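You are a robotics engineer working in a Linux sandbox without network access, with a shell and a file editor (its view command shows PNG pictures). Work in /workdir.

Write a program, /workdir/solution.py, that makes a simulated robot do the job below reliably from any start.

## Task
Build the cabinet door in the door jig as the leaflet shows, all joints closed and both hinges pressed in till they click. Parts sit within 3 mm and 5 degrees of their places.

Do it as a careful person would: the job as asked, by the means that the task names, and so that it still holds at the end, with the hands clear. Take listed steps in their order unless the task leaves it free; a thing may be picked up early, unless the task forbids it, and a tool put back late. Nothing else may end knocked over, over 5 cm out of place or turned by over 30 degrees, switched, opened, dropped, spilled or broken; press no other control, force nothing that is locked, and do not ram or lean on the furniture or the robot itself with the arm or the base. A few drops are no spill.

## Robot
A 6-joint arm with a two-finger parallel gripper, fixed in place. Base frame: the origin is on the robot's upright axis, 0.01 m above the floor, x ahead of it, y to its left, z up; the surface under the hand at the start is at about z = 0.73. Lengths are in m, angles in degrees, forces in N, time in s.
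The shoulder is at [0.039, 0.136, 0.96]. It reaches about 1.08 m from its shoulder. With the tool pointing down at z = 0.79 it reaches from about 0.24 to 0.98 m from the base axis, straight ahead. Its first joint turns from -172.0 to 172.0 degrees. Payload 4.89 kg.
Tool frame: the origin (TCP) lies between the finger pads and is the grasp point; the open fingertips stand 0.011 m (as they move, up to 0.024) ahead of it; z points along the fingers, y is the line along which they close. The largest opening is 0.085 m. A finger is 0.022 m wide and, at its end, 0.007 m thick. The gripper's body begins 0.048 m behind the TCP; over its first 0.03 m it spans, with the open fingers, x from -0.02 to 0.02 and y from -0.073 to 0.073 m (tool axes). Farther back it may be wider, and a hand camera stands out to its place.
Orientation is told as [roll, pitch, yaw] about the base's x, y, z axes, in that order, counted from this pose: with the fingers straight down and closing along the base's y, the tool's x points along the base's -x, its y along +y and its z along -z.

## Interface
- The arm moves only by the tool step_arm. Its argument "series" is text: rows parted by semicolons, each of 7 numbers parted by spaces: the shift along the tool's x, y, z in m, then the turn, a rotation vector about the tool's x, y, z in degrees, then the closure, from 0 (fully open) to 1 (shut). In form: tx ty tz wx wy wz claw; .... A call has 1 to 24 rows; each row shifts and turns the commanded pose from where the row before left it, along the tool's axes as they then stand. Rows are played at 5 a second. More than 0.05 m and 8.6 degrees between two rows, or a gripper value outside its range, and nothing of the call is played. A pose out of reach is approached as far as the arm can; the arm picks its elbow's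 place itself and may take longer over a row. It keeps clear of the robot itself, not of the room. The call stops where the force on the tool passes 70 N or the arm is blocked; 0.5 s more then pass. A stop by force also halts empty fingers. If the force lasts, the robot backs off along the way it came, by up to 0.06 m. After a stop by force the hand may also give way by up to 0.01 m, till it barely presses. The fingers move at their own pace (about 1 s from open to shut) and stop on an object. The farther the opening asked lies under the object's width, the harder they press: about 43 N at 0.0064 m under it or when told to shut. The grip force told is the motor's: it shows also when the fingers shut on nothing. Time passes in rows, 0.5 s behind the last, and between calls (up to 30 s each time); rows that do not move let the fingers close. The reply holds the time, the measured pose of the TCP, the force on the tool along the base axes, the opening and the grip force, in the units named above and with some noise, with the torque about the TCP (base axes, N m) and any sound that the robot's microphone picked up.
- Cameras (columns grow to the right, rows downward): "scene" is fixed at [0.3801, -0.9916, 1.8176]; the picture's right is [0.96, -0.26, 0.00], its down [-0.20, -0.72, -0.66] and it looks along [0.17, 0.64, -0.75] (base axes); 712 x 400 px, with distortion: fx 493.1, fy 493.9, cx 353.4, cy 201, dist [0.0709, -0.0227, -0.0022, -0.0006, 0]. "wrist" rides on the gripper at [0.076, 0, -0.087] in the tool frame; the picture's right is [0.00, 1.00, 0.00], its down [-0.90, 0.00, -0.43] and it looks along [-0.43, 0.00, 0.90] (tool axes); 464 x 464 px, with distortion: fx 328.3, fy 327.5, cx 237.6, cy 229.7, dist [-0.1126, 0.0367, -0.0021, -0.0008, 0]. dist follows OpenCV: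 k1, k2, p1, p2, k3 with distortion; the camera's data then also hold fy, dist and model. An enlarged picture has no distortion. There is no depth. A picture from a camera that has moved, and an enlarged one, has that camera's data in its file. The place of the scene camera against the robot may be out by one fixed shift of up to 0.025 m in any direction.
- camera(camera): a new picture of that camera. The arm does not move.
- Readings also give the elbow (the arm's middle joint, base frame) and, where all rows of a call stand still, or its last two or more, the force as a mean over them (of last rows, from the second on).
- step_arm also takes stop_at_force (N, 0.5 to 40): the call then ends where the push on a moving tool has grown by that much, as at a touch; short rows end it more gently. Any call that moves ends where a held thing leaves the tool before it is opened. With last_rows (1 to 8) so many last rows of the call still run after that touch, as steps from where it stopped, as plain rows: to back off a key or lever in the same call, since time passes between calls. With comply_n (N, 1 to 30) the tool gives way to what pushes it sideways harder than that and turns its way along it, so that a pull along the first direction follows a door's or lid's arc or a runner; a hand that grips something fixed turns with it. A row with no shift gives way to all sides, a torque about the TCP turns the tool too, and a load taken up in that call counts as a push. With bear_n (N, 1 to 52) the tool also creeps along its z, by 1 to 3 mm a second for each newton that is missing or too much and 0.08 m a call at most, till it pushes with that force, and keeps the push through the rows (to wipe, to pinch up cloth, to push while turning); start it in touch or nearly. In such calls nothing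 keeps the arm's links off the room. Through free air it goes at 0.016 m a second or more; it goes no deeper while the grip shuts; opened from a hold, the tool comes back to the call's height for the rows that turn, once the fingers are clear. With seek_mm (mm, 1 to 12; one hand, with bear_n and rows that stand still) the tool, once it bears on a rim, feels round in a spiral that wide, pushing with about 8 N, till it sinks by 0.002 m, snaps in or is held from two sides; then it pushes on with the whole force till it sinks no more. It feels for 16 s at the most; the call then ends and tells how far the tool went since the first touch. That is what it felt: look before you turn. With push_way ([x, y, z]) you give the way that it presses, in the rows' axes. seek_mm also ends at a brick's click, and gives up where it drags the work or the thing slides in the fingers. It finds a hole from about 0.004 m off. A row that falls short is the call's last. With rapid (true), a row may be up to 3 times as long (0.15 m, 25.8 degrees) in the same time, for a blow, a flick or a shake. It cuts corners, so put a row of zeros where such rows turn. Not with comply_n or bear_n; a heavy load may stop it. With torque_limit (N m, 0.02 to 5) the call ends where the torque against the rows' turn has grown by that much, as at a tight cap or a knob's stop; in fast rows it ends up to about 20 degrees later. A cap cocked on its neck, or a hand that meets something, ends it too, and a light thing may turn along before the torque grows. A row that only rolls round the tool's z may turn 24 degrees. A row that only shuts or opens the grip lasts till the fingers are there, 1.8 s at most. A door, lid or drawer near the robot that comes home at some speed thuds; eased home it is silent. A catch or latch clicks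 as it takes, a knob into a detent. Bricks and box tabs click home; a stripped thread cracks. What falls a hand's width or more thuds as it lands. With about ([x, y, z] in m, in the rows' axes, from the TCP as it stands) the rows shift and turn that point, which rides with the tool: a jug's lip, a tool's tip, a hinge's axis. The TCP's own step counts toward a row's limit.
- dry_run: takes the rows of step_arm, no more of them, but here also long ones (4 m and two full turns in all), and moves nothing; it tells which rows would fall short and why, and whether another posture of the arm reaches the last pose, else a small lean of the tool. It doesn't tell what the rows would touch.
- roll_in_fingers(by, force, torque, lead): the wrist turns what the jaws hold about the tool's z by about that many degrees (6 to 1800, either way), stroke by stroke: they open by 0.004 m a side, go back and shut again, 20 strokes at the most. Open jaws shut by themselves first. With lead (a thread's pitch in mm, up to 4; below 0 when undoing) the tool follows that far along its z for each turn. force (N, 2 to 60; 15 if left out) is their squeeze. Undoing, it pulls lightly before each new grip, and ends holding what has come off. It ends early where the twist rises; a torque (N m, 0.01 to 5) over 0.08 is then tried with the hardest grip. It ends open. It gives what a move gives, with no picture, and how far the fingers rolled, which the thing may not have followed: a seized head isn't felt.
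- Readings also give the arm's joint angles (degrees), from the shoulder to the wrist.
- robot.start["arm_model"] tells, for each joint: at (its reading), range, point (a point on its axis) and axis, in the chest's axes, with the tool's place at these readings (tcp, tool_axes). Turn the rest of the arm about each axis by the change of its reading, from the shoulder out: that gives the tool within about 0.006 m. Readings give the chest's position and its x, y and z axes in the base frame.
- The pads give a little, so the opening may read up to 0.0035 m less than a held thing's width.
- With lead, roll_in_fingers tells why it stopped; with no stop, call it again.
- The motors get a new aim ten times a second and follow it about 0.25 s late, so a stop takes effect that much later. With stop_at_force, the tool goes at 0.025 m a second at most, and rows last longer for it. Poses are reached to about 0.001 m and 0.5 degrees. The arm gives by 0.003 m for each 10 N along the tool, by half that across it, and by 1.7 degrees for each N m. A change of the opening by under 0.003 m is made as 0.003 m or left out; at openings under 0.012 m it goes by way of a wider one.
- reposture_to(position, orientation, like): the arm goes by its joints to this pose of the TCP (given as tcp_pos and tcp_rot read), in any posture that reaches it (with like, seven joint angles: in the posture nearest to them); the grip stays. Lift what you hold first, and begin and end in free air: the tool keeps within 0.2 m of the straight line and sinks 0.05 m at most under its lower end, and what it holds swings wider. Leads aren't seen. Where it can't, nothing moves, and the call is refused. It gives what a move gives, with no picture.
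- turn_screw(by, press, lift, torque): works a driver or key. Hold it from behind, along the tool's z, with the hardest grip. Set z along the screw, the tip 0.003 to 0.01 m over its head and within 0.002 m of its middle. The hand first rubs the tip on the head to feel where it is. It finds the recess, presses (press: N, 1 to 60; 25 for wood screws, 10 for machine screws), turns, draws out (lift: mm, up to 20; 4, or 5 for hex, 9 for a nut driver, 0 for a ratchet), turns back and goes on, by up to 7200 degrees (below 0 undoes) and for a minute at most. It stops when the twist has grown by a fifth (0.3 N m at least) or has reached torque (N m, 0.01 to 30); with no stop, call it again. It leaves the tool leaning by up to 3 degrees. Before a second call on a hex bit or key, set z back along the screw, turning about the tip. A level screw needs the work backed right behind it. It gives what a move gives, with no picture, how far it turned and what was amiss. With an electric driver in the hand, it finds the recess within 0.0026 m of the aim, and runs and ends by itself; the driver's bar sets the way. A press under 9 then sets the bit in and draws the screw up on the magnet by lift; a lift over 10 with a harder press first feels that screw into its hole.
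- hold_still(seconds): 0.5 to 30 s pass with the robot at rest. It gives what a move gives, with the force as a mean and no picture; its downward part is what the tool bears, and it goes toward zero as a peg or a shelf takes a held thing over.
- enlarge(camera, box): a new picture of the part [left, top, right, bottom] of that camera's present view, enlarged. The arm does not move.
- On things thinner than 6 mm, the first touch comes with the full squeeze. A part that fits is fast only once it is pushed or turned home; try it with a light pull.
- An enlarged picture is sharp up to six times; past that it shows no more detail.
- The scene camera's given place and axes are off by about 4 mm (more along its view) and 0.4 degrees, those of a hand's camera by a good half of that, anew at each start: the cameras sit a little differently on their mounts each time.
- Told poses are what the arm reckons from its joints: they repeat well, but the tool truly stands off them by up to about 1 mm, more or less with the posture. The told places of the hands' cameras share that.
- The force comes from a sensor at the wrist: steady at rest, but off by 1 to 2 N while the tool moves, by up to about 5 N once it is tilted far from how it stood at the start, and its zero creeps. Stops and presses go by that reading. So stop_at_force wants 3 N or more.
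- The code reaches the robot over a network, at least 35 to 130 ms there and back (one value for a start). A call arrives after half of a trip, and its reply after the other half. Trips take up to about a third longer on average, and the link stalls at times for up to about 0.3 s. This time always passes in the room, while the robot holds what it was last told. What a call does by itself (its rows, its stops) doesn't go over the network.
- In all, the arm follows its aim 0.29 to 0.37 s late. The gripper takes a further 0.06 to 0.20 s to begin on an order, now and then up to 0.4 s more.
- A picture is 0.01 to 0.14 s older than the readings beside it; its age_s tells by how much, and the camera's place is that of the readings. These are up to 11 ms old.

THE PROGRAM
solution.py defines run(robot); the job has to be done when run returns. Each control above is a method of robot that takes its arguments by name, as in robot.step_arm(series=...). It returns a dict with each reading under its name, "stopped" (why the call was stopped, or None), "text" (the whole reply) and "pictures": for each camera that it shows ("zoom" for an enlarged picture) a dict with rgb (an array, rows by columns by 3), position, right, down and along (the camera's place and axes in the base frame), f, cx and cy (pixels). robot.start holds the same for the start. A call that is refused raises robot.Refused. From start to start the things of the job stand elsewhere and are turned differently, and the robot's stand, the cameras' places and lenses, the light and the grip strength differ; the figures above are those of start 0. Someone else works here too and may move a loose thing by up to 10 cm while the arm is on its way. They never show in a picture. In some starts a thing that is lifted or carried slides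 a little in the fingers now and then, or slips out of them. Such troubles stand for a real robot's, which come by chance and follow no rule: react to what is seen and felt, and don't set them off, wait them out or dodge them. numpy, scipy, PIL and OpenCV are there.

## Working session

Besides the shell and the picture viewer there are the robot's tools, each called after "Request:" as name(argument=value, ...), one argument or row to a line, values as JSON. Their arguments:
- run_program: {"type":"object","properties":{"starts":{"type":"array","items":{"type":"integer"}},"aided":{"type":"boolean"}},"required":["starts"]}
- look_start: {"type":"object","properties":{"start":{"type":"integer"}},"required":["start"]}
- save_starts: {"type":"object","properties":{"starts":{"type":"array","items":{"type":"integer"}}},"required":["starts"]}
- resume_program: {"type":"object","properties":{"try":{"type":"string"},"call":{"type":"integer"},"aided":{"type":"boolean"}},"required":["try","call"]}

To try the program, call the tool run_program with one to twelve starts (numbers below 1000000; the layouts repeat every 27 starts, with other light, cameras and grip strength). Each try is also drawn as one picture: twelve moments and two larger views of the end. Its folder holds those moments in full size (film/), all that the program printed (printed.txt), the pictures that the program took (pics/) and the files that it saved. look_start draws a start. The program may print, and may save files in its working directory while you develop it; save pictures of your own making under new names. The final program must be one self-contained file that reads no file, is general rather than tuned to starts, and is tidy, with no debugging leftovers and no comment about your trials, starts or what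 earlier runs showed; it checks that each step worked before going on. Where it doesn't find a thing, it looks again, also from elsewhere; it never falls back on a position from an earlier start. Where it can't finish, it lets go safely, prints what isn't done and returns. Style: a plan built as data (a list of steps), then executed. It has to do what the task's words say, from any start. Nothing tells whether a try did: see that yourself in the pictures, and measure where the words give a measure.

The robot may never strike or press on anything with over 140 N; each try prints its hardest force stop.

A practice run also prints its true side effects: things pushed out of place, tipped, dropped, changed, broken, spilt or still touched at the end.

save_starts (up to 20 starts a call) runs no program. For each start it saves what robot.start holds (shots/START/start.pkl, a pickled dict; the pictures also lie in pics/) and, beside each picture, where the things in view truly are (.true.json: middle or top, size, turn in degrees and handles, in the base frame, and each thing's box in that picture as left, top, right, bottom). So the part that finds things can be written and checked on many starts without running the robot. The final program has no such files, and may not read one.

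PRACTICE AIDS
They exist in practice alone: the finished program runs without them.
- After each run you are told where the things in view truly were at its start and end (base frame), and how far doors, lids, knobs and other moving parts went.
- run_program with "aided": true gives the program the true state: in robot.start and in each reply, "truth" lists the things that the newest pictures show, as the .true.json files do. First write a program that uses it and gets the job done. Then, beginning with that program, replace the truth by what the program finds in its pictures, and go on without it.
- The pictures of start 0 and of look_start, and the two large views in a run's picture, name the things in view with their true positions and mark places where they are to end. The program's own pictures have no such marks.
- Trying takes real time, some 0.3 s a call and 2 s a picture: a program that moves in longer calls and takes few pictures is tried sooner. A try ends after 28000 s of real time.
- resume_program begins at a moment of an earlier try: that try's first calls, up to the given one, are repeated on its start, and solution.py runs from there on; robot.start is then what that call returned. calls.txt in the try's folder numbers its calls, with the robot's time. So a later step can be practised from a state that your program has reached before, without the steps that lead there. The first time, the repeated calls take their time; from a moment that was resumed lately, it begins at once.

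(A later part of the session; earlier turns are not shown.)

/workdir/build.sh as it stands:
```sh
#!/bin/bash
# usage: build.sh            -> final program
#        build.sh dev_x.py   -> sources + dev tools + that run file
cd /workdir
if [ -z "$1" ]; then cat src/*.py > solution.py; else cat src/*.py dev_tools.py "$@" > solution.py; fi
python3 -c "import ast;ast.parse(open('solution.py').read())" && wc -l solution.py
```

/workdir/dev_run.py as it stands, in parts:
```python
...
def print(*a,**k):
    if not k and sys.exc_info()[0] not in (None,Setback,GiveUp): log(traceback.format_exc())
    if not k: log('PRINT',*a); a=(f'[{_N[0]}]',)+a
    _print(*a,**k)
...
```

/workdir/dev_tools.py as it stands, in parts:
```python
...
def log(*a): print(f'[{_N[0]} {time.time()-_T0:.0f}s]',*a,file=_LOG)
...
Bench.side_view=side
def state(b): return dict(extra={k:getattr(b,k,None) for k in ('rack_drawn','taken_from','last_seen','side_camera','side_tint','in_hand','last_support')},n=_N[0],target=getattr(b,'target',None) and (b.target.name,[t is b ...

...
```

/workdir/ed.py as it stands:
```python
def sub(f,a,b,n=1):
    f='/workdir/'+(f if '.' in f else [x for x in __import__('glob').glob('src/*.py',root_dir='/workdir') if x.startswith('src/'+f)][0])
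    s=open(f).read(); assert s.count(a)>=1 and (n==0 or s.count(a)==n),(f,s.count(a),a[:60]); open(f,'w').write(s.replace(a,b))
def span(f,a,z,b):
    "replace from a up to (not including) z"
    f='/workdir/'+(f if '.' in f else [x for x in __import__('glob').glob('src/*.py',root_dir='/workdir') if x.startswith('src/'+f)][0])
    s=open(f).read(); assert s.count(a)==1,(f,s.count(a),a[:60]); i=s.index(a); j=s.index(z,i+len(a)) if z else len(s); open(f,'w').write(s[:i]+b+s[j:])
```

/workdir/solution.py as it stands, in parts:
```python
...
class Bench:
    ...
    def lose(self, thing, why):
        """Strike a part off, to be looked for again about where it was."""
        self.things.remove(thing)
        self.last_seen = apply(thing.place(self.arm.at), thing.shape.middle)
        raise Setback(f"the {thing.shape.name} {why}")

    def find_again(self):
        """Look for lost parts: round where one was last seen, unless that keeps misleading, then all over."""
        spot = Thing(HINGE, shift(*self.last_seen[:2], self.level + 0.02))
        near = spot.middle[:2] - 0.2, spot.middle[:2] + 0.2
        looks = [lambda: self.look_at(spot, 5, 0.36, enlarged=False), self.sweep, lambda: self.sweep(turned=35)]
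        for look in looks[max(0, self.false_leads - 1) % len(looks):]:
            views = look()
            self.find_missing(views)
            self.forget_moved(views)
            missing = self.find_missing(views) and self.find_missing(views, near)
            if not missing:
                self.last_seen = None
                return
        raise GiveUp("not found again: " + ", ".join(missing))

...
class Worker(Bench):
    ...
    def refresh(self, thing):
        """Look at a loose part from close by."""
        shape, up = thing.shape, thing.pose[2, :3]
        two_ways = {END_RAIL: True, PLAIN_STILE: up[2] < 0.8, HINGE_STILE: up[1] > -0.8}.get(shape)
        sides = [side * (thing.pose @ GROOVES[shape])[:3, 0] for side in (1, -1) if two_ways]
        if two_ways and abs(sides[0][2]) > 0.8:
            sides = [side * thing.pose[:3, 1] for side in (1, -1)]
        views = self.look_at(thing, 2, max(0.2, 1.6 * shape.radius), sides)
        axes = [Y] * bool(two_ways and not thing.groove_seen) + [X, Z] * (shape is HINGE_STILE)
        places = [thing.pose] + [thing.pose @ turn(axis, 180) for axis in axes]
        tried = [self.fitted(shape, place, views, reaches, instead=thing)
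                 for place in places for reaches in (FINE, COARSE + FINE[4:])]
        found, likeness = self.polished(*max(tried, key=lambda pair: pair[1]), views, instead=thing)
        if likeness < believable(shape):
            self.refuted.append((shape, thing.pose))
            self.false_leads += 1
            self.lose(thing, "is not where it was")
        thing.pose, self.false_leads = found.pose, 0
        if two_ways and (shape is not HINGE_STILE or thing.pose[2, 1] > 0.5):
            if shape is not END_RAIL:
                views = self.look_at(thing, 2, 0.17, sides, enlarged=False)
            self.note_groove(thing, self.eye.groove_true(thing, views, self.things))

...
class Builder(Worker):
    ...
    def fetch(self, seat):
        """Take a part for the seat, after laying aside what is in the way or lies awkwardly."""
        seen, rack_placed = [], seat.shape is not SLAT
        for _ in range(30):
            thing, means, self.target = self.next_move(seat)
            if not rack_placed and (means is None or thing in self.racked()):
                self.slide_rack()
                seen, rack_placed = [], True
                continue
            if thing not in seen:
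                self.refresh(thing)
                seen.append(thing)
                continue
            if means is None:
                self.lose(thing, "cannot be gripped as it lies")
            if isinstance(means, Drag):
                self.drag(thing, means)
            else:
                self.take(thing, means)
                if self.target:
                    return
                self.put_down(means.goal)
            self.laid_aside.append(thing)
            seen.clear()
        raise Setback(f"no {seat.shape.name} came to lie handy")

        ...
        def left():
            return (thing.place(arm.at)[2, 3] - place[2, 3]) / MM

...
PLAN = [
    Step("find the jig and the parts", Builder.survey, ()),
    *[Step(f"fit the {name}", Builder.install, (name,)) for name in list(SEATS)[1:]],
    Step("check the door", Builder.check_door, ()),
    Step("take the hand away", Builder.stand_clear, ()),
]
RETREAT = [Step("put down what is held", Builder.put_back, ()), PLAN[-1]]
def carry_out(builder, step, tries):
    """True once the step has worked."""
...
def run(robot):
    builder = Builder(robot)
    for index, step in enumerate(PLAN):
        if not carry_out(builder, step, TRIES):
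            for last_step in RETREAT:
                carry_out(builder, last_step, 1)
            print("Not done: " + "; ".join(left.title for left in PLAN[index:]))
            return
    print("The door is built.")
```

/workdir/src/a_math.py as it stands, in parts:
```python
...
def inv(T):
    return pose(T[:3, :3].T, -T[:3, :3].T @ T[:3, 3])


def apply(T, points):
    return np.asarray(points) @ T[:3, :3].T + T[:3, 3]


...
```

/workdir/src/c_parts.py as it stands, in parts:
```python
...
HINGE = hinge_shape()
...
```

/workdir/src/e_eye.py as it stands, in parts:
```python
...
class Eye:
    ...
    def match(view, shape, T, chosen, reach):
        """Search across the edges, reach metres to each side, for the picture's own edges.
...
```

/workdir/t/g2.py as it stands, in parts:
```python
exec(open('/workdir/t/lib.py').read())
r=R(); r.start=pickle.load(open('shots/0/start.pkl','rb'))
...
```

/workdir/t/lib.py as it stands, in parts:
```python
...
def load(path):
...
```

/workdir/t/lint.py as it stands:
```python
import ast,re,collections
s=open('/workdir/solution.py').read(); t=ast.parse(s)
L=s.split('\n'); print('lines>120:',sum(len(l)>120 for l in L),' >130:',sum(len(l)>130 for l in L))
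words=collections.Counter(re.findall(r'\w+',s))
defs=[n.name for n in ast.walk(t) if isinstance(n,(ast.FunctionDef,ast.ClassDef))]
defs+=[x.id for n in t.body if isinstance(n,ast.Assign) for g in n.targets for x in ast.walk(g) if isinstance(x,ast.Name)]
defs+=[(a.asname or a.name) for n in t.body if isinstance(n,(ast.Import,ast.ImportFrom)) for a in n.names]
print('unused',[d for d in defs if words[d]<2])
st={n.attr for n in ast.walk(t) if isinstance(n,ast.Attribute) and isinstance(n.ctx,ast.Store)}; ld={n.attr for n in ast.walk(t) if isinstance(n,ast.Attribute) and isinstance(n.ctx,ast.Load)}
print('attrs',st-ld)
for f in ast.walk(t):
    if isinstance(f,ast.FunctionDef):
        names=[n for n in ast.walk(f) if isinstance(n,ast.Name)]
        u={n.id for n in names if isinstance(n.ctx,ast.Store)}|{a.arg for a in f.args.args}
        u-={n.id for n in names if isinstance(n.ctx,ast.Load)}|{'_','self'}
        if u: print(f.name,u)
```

View /workdir/t/a.png

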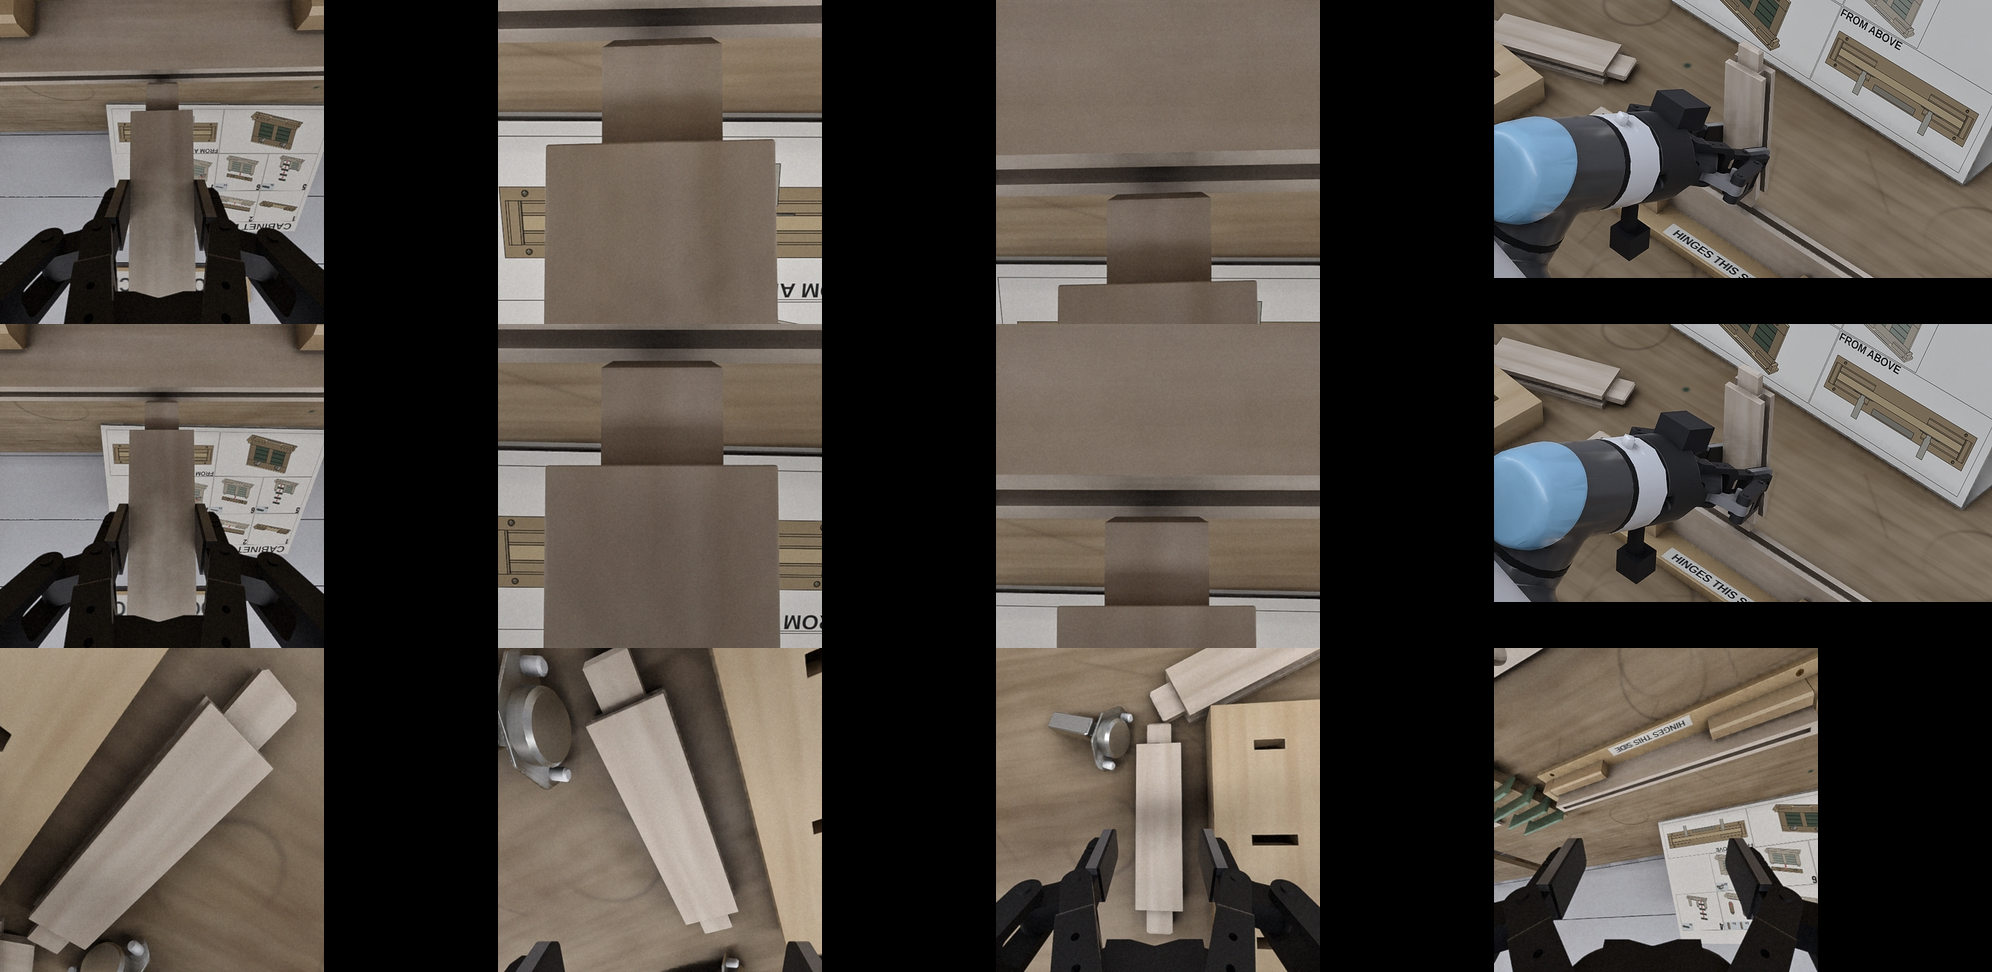

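```bash
cd /workdir && grep -l "cup hinge slipped" runs/0[2-5]*/printed.txt | wc -l; grep -c "cup hinge slipped" runs/0[2-5]*/printed.txt | grep -v ":0" | tr '\n' ' '; echo; for r in 042_start8* 042_start9* 043_* 048_* 050_*; do :; done; f=$(grep -l "cup hinge slipped" runs/04[0238]*/log.txt runs/050*/log.txt | head -1); grep -B6 -A8 "cup hinge slipped" $f | cut -c1-200 | head -30
```

```text
25
runs/026_start5/printed.txt:1 runs/026_start7/printed.txt:1 runs/027_start16/printed.txt:1 runs/033_start30/printed.txt:1 runs/033_start35/printed.txt:1 runs/033_start36/printed.txt:1 runs/033_start38/printed.txt:1 runs/033_start40/printed.txt:1 runs/040_start54/printed.txt:1 runs/040_start55/printed.txt:1 runs/041_start56/printed.txt:1 runs/041_start57/printed.txt:1 runs/041_start59/printed.txt:2 runs/041_start62/printed.txt:1 runs/041_start63/printed.txt:1 runs/042_start86/printed.txt:1 runs/043_start124/printed.txt:1 runs/043_start95/printed.txt:2 runs/043_start97/printed.txt:1 runs/045_start23/printed.txt:1 runs/045_start24/printed.txt:1 runs/048_start48/printed.txt:1 runs/050_start1008/printed.txt:1 runs/058_start1016/printed.txt:1 runs/058_start1023/printed.txt:2 
[823 2028s]   next_move cup hinge seat=True cost 0.3 grip [0.0, -44.2, 24.4] [-100.84, -100.84, -41.77] open 36 rock 0 cpu 0
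[829 2035s]   refresh cup hinge [535.7, 399.8, 749.7] [16.15, 3.9, 21.2] [0.7, -0.3, 0.1] cpu 0
[829 2036s]   next_move cup hinge seat=True cost 0.3 grip [0.0, -44.2, 24.4] [-100.84, -100.84, -41.77] open 36 rock 0 cpu 0
[836 2047s]   take gap 17.9/17.5 cpu 0
[837 2052s]    ! heard: thud | stopped in row 18: the held thing left the tool; the commanded pose is now the measured one [-2.4, 1.8, -2.0] 0.0
[838 2054s]    ! heard: thud, thud [-2.7, 2.4, -1.5] 0.0
[838 2054s] PRINT fit the left hinge: the cup hinge slipped out of the fingers
[838 2054s] checkpoint 838 recover
[850 2073s]   find_missing ['cup hinge'] [('hinge stile', [-1.2, -1.3, 0.3])] cpu 4
[850 2077s]   find_missing ['cup hinge'] [('hinge stile', [-1.2, -1.3, 0.3])] cpu 4
[887 2133s]   find_missing ['cup hinge'] [('hinge stile', [-1.2, -1.3, 0.3])] cpu 8
[887 2140s]   find_missing ['cup hinge'] [('hinge stile', [-1.2, -1.3, 0.3])] cpu 8
[923 2203s]   find_missing [] [('cup hinge', [320.9, -211.6, 10.5])] cpu 10
[923 2205s]   find_missing [] [('cup hinge', [320.9, -211.6, 10.5])] cpu 3
[923 2206s]   next_move cup hinge seat=True cost 1.9 grip [0.0, -27.0, 23.7] [127.28, 127.28, 0.0] open 36 rock 0 cpu 0
```

```bash
cd /workdir && cat > /tmp/a.py <<'EOF'
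exec(open('/workdir/t/lib.py').read())
for f in sorted(glob.glob('runs/0[2-5]*/log.txt')):
    L=open(f).read().split('\n'); run=f.split('/')[1]
    for i,l in enumerate(L):
        if 'PRINT' in l and 'cup hinge slipped' in l:
            n=int(re.match(r'\[(\d+)',l)[1])
            pre=[x for x in L[max(0,i-40):i] if 'refresh cup' in x][-1:]; st=[x for x in L[i-4:i] if 'stopped in row' in x]
            try:
                s=pickle.load(open(f'runs/{run}/ck{n}.pkl','rb')); seen=s['last_seen']; lev=s['level']
            except Exception as e: seen=None; lev=0.74; 
            post=[x for x in L[i:i+30] if 'refresh cup' in x or 'find_missing' in x][:5]
            print(run,n,'from',pre and re.findall(r'\[[^\]]*\]',pre[0])[1],'row',st and re.findall(r'row (\d+)',st[0]),'seen',None if seen is None else (seen-[0,0,lev]).round(2))
            print('     ',' '.join(re.sub(r'\s+',' ',x.split(']',1)[1])[:48] for x in post))
EOF
python3 /tmp/a.py 2>&1 | cut -c1-260; sed -n '/def state/,/^def [a-z]*(/p' dev_tools.py
```

```text
026_start5 808 from [858.2, 325.9, 749.9] row ['11'] seen None
       find_missing [] [('cup hinge', [-1.0, 0.2, -1.0  find_missing [] [('cup hinge', [-1.3, 0.3, -1.7  find_missing [] [('cup hinge', [-1.1, 0.5, -1.2  find_missing [] [('cup hinge', [-1.2, 0.0, -1.3  find_missing [] [('cup hinge', [-1.1, 0.5, -1.2
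026_start7 756 from [800.5, 485.2, 754.3] row ['7'] seen None
       find_missing [] [('cup hinge', [-0.6, -0.1, -2.  refresh cup hinge [654.4, 426.8, 760.0] [13.31,  refresh cup hinge [761.9, 510.5, 762.6] [149.93  refresh cup hinge [761.9, 510.7, 762.7] [149.92
027_start16 94 from [844.1, 222.0, 747.9] row [] seen None
       find_missing [] [('cup hinge', [-0.4, -0.1, 0.2  refresh cup hinge [806.9, 228.6, 748.2] [15.22,  find_missing [] [('plain stile', [0.1, -0.3, 0.
033_start30 968 from [709.4, 336.8, 748.9] row [] seen None
       find_missing [] [('cup hinge', [-0.0, -0.9, 0.3  find_missing [] [('cup hinge', [-0.0, -0.9, 0.3  refresh cup hinge [497.5, -111.4, 751.0] [160.7  refresh cup hinge [590.4, -171.3, 750.7] [177.6  refresh cup hinge [590.3, -171.1, 751.1] [177.8
033_start35 1456 from [677.2, 125.5, 762.6] row [] seen None
       find_missing [] [('cup hinge', [1.0, -0.6, 1.0]  find_missing [] [('cup hinge', [1.0, -0.6, 1.0]  find_missing [] [('slat', [-0.1, -0.5, 1.9])] c  find_missing ['slat'] [('slat', [-0.1, -0.5, 1.  find_missing [] [('slat', [0.1, 0.5, 2.9])] cpu
033_start36 73 from [788.8, 63.4, 753.8] row [] seen None
       find_missing [] [('cup hinge', [0.8, 0.0, -1.1]  find_missing [] [('cup hinge', [0.8, 0.0, -1.1]
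033_start38 707 from [538.3, 282.4, 760.2] row [] seen None
       find_missing [] [('cup hinge', [0.3, 0.9, -0.8]  find_missing [] [('cup hinge', [0.3, 0.9, -0.8]  refresh cup hinge [647.7, 307.6, 759.7] [14.88,  refresh cup hinge [612.5, 481.5, 760.1] [15.5, 
033_start40 1866 from [] row [] seen None
       find_missing [] [('cup hinge', [-41.2, -511.9,   find_missing [] [('cup hinge', [-41.2, -511.9,   refresh cup hinge [831.3, 543.8, 758.4] [6.88,   refresh cup hinge [660.3, 195.0, 758.6] [16.55,
040_start54 838 from [535.7, 399.8, 749.7] row ['18'] seen None
       find_missing ['cup hinge'] [('hinge stile', [-1  find_missing ['cup hinge'] [('hinge stile', [-1  find_missing ['cup hinge'] [('hinge stile', [-1  find_missing ['cup hinge'] [('hinge stile', [-1  find_missing [] [('cup hinge', [320.9, -211.6, 
040_start55 741 from [797.6, 380.2, 758.0] row ['5'] seen None
       find_missing [] [('cup hinge', [0.5, 1.4, -1.5]  find_missing [] [('cup hinge', [0.5, 1.4, -1.5]  refresh cup hinge [885.4, 337.0, 760.9] [20.21,  refresh cup hinge [565.3, 377.1, 761.0] [132.09  refresh cup hinge [589.2, 379.0, 753.6] [-88.82
041_start56 848 from [938.0, 164.2, 765.1] row [] seen None
       find_missing [] [('cup hinge', [0.5, 0.5, -0.5]  find_missing [] [('cup hinge', [0.5, 0.5, -0.5]  refresh cup hinge [914.4, 118.2, 767.6] [31.33,  refresh cup hinge [634.8, 207.6, 767.1] [121.47  refresh cup hinge [660.0, 204.4, 760.1] [-87.19
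041_start57 1011 from [476.0, 292.3, 753.6] row [] seen None
       find_missing [] [('cup hinge', [0.4, -0.3, -0.5  find_missing [] [('cup hinge', [0.4, -0.3, -0.5  refresh cup hinge [709.5, 337.2, 753.4] [16.17,  refresh cup hinge [613.7, 70.2, 755.5] [141.31,  refresh cup hinge [613.6, 69.9, 755.8] [141.19,
041_start59 930 from [640.0, 415.8, 754.5] row [] seen None
       find_missing [] [('cup hinge', [0.9, -1.4, -0.1  find_missing [] [('cup hinge', [0.9, -1.4, -0.1  refresh cup hinge [859.3, 324.6, 755.0] [8.05, 
041_start59 1474 from [859.0, 325.1, 755.0] row ['16'] seen None
       find_missing ['cup hinge'] [('cup hinge', [0.9,  find_missing ['cup hinge'] [('cup hinge', [0.9,  find_missing [] [('cup hinge', [427.7, -71.7, -  find_missing [] [('cup hinge', [427.7, -71.7, -  refresh cup hinge [629.4, 262.6, 757.0] [15.76,
041_start62 830 from [780.3, 351.3, 759.8] row [] seen None
       find_missing [] [('cup hinge', [-0.3, 0.1, 0.3]  find_missing [] [('cup hinge', [-0.3, 0.1, 0.3]  refresh cup hinge [811.0, 249.5, 762.0] [57.49,  refresh cup hinge [671.5, 18.6, 761.9] [149.27,  refresh cup hinge [694.1, 29.9, 754.4] [-66.65,
041_start63 74 from [788.7, 64.3, 761.5] row [] seen None
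       find_missing [] [('cup hinge', [-0.2, -0.7, -0.  find_missing [] [('plain stile', [0.4, -1.1, 0.  refresh cup hinge [629.5, 27.6, 763.9] [174.54,
042_start86 770 from [859.5, 325.1, 764.4] row ['11'] seen None
       find_missing [] [('cup hinge', [1.0, -0.7, -0.0  find_missing [] [('cup hinge', [1.0, -0.7, -0.0  refresh cup hinge [675.5, 301.6, 764.6] [3.36, 
043_start124 834 from [786.5, -517.8, 748.7] row ['16'] seen None
       find_missing [] [('cup hinge', [-0.3, 0.0, -1.5  find_missing [] [('cup hinge', [-0.3, 0.0, -1.5  refresh cup hinge [595.8, -111.3, 750.9] [97.76  refresh cup hinge [595.6, -111.5, 751.2] [98.35  refresh cup hinge [588.9, -179.4, 744.4] [-69.7
043_start95 797 from [647.1, 377.8, 752.1] row ['23'] seen None
       find_missing [] [('cup hinge', [0.1, -0.3, -0.5  find_missing [] [('cup hinge', [0.1, -0.3, -0.5  find_missing [] [('cup hinge', [0.4, 0.8, -0.9]  find_missing [] [('cup hinge', [0.4, 0.8, -0.9]  refresh cup hinge [860.1, 497.8, 752.2] [16.59,
043_start95 842 from [860.1, 497.8, 752.2] row ['24'] seen None
       find_missing [] [('cup hinge', [124.6, 270.1, 2  find_missing [] [('cup hinge', [124.6, 270.1, 2  find_missing [] [('cup hinge', [115.6, 249.8, 2  find_missing [] [('cup hinge', [115.6, 249.8, 2  find_missing [] [('cup hinge', [116.0, 260.2, 1
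043_start97 664 from [754.8, -530.0, 758.1] row ['7'] seen None
       find_missing [] [('cup hinge', [0.8, -0.9, -1.9  find_missing [] [('cup hinge', [0.8, -0.9, -1.9  refresh cup hinge [749.3, -531.4, 757.3] [12.03  refresh cup hinge [952.6, 242.0, 758.8] [8.9, 1  find_missing [] [('cup hinge', [0.0, -1.0, -0.7
048_start48 626 from [589.2, -356.1, 755.7] row ['24'] seen None
       find_missing [] [('cup hinge', [0.7, 0.3, -0.0]  find_missing [] [('cup hinge', [0.7, 0.3, -0.0]  refresh cup hinge [592.7, -223.6, 760.0] [13.09  refresh cup hinge [714.7, 420.0, 760.0] [12.88,
050_start1008 714 from [777.4, 331.6, 756.3] row ['24'] seen None
       find_missing ['cup hinge'] [('slat', [-1.6, 0.9  find_missing ['cup hinge'] [('slat', [-1.6, 0.9  find_missing ['cup hinge'] [('slat', [-1.6, 0.9  find_missing [] [('cup hinge', [492.7, -230.0,   find_missing [] [('cup hinge', [492.7, -230.0, 
def state(b): return dict(extra={k:getattr(b,k,None) for k in ('rack_drawn','taken_from','last_seen','side_camera','side_tint','in_hand','last_support')},n=_N[0],target=getattr(b,'target',None) and (b.target.name,[t is b.target for t in [SEATS[b.target.name],*DETOURS.get(b.target.shape,())]].index(True)),things=[(t.shape.name,t.pose,t.held,t.seat and t.seat.name) for t in b.things],grip=getattr(b,'grip',None) and tuple(b.grip),level=b.level,tint=b.tint,area=b.area,mount=b.eye.mount,aim=b.arm.aim,opening=b.arm.opening,pictures={n:dict(p,rgb=np.zeros(p['rgb'].shape[:2]+(0,))) for n,p in b.robot.start['pictures'].items()},model=b.robot.start['arm_model'])

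SHAPES={s.name:s for s in (JIG,PLAIN_STILE,HINGE_STILE,END_RAIL,CENTER_RAIL,SLAT,HINGE,RAIL_BLOCK,SLAT_BLOCK,LEAFLET)}
def restore(b,st):
```

```bash
cd /workdir && cat > /tmp/a.py <<'EOF'
exec(open('/workdir/t/lib.py').read())
for f in sorted(glob.glob('runs/0[2-5]*/log.txt')):
    L=open(f).read().split('\n'); run=f.split('/')[1]
    for i,l in enumerate(L):
        if 'PRINT' in l and 'cup hinge slipped' in l:
            n=int(re.match(r'\[(\d+)',l)[1])
            st=[x for x in L[i-4:i] if 'stopped in row' in x]
            try:
                s=pickle.load(open(f'runs/{run}/ck{n}.pkl','rb')); seen=s['extra']['last_seen']; lev=s['level']
                J=[t[1] for t in s['things'] if t[0]=='door jig'][0]
                m=min(c for c in [int(re.findall(r'rec(\d+)',g)[0]) for g in glob.glob(f'runs/{run}/rec*.pkl')] if c>n)
                e=pickle.load(open(f'runs/{run}/rec{m}.pkl','rb')); end=apply([t[1] for t in e['things'] if t[0]=='cup hinge'][-1],HINGE.middle)
            except Exception as ex: print(run,'?'); continue
            print(run,'real' if st else 'inj ','seen(door)',apply(inv(J),seen).round(2),'h %.2f'%(seen[2]-lev),'end(door)',apply(inv(J),end).round(2),'d %.2f'%np.linalg.norm((end-seen)[:2]))
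EOF
python3 /tmp/a.py 2>&1 | cut -c1-200
```

```text
026_start5 ?
026_start7 ?
027_start16 ?
033_start30 inj  seen(door) [-0.08 -0.15  0.28] h 0.29 end(door) [-0.   -0.26  0.  ] d 0.14
033_start35 inj  seen(door) [-0.32 -0.22  0.07] h 0.08 end(door) [-0.33 -0.21  0.01] d 0.01
033_start36 inj  seen(door) [-0.43  0.05  0.05] h 0.07 end(door) [-0.4  -0.02  0.  ] d 0.08
033_start38 inj  seen(door) [-0.21 -0.13  0.14] h 0.15 end(door) [-0.33 -0.12 -0.  ] d 0.11
033_start40 inj  seen(door) [-0.32 -0.13  0.14] h 0.15 end(door) [-0.04 -0.04  0.02] d 0.29
040_start54 real seen(door) [-0.13 -0.08  0.21] h 0.22 end(door) [-0.25  0.23  0.01] d 0.33
040_start55 real seen(door) [-0.38  0.02  0.15] h 0.16 end(door) [-0.35  0.17  0.  ] d 0.15
041_start56 inj  seen(door) [-0.38  0.04  0.1 ] h 0.11 end(door) [-0.36  0.12  0.  ] d 0.08
041_start57 inj  seen(door) [-0.18 -0.12  0.07] h 0.08 end(door) [-0.16 -0.13  0.  ] d 0.02
041_start59 inj  seen(door) [-0.32 -0.15  0.08] h 0.09 end(door) [-0.35 -0.2   0.  ] d 0.06
041_start59 real seen(door) [ 0.02 -0.14  0.26] h 0.27 end(door) [-0.27  0.23  0.  ] d 0.48
041_start62 inj  seen(door) [-0.42 -0.12  0.06] h 0.08 end(door) [-0.38 -0.07  0.  ] d 0.06
041_start63 inj  seen(door) [-0.26 -0.06  0.11] h 0.12 end(door) [-0.18 -0.09  0.01] d 0.09
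042_start86 real seen(door) [-0.42 -0.16  0.04] h 0.05 end(door) [-0.43 -0.14 -0.  ] d 0.03
043_start124 real seen(door) [ 0.01 -0.13  0.09] h 0.11 end(door) [ 0.12 -0.19  0.  ] d 0.13
043_start95 real seen(door) [ 0.1  -0.07  0.22] h 0.23 end(door) [ 0.23 -0.19  0.  ] d 0.17
043_start95 real seen(door) [ 0.1  -0.07  0.22] h 0.24 end(door) [-0.03 -0.04  0.03] d 0.14
043_start97 real seen(door) [ 0.53 -0.03  0.05] h 0.06 end(door) [ 0.53 -0.04 -0.  ] d 0.01
048_start48 real seen(door) [ 0.1  -0.07  0.22] h 0.23 end(door) [ 0.11 -0.18 -0.  ] d 0.11
050_start1008 real seen(door) [ 0.1  -0.07  0.22] h 0.23 end(door) [-0.28  0.43  0.01] d 0.63
```

```bash
cd /workdir && cat > /tmp/e.py <<'EOF'
from ed import *
sub('j','''            self.refuted.append((shape, thing.pose))
            self.false_leads += 1
            self.lose(thing, "is not where it was")
''','''            self.refute(thing, "is not where it was")
''')
sub('k','self.lose(thing, "cannot be gripped as it lies")','self.refute(thing, "cannot be gripped as it lies")')
sub('h','''    def find_again(self):''','''    def refute(self, thing, why):
        """Lose a part, and trust its pose less from now on."""
        self.refuted.append((thing.shape, thing.pose))
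        self.false_leads += 1
        self.lose(thing, why)

    def find_again(self):''')
sub('l','''            for last_step in RETREAT:
                carry_out(builder, last_step, 1)
            print("Not done: " + "; ".join(left.title for left in PLAN[index:]))
''','''            done = [last_step for last_step in RETREAT if carry_out(builder, last_step, 1)]
            print("Not done: " + "; ".join(left.title for left in PLAN[index:] if left not in done))
''')
EOF
PYTHONPATH=. python3 /tmp/e.py && ./build.sh && python3 t/lint.py; sed -n 1,30p solution.py; grep -n "#" solution.py | grep -v -- "-----" | cut -c1-150; grep -n "open(\|truth\|pickle\|print(" solution.py; mkdir -p bak/059 && cp src/* bak/059/ && cp solution.py bak/solution_059.py
```

```text
2465 solution.py
lines>120: 0  >130: 0
unused []
attrs set()
"""Builds the cabinet door of the leaflet upright in the door jig.

Things are found by fitting their edges to pictures of the hand camera. The door's frame has its
origin on the jig's floor, X along the jig (to the right as seen from the hinge side), Y away from
the hinge side and Z up; each part's own frame lies as it does in the finished door.
"""
import functools
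import itertools
from collections import namedtuple

import cv2
import numpy as np
from scipy.spatial import ConvexHull
from scipy.spatial.transform import Rotation

MM = 0.001
X, Y, Z = np.eye(3)


class Setback(Exception):
    """A step did not work out, but it may be tried again."""


class GiveUp(Exception):
    """The job cannot be finished."""


# ---------------------------------------------------------------- poses

def pose(rotation=None, place=(0, 0, 0)):
372:# A part goes into its seat along a way, over a stroke (mm) from its first touch at the joints (mm, by the
373:# seats that receive it). The hand may let go of it where no more than the coast (mm) is left.
396:# Where a stile that lies on the wrong side is set down to be gripped anew: leaning on the jig's front,
397:# or on the rails with its cups to the back.
401:# How closing fingers may rock a leaning part about its foot.
403:# For parts that look nearly the same from both edges: the turn that brings X onto the grooved edge.
999:# Straight moves (up, toward the base) with which a way may begin or end.
1140:# Where the hand camera looks to cover the bench: x, y, and the tool's yaw and pitch.
1146:# Each search: the shapes, how many guesses to try, the kinds of posture and perhaps a range of yaws.
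1236:    # ---- pictures
1325:    # ---- finding
1618:# Where the fingertips may rest on a thing: along it, as a share of its length, and aside (mm).
1637:    # ---- choosing a hold
1721:    # ---- taking
1806:    # ---- holding
1841:    # ---- putting down
1864:    # ---- dragging
2023:    # ---- fetching
2179:    # ---- lining up
2238:    # ---- joining
2328:    # ---- checking
2403:    # ---- setbacks
2452:            print(f"{step.title}: {why}")
2463:            print("Not done: " + "; ".join(left.title for left in PLAN[index:] if left not in done))
2465:    print("The door is built.")
```

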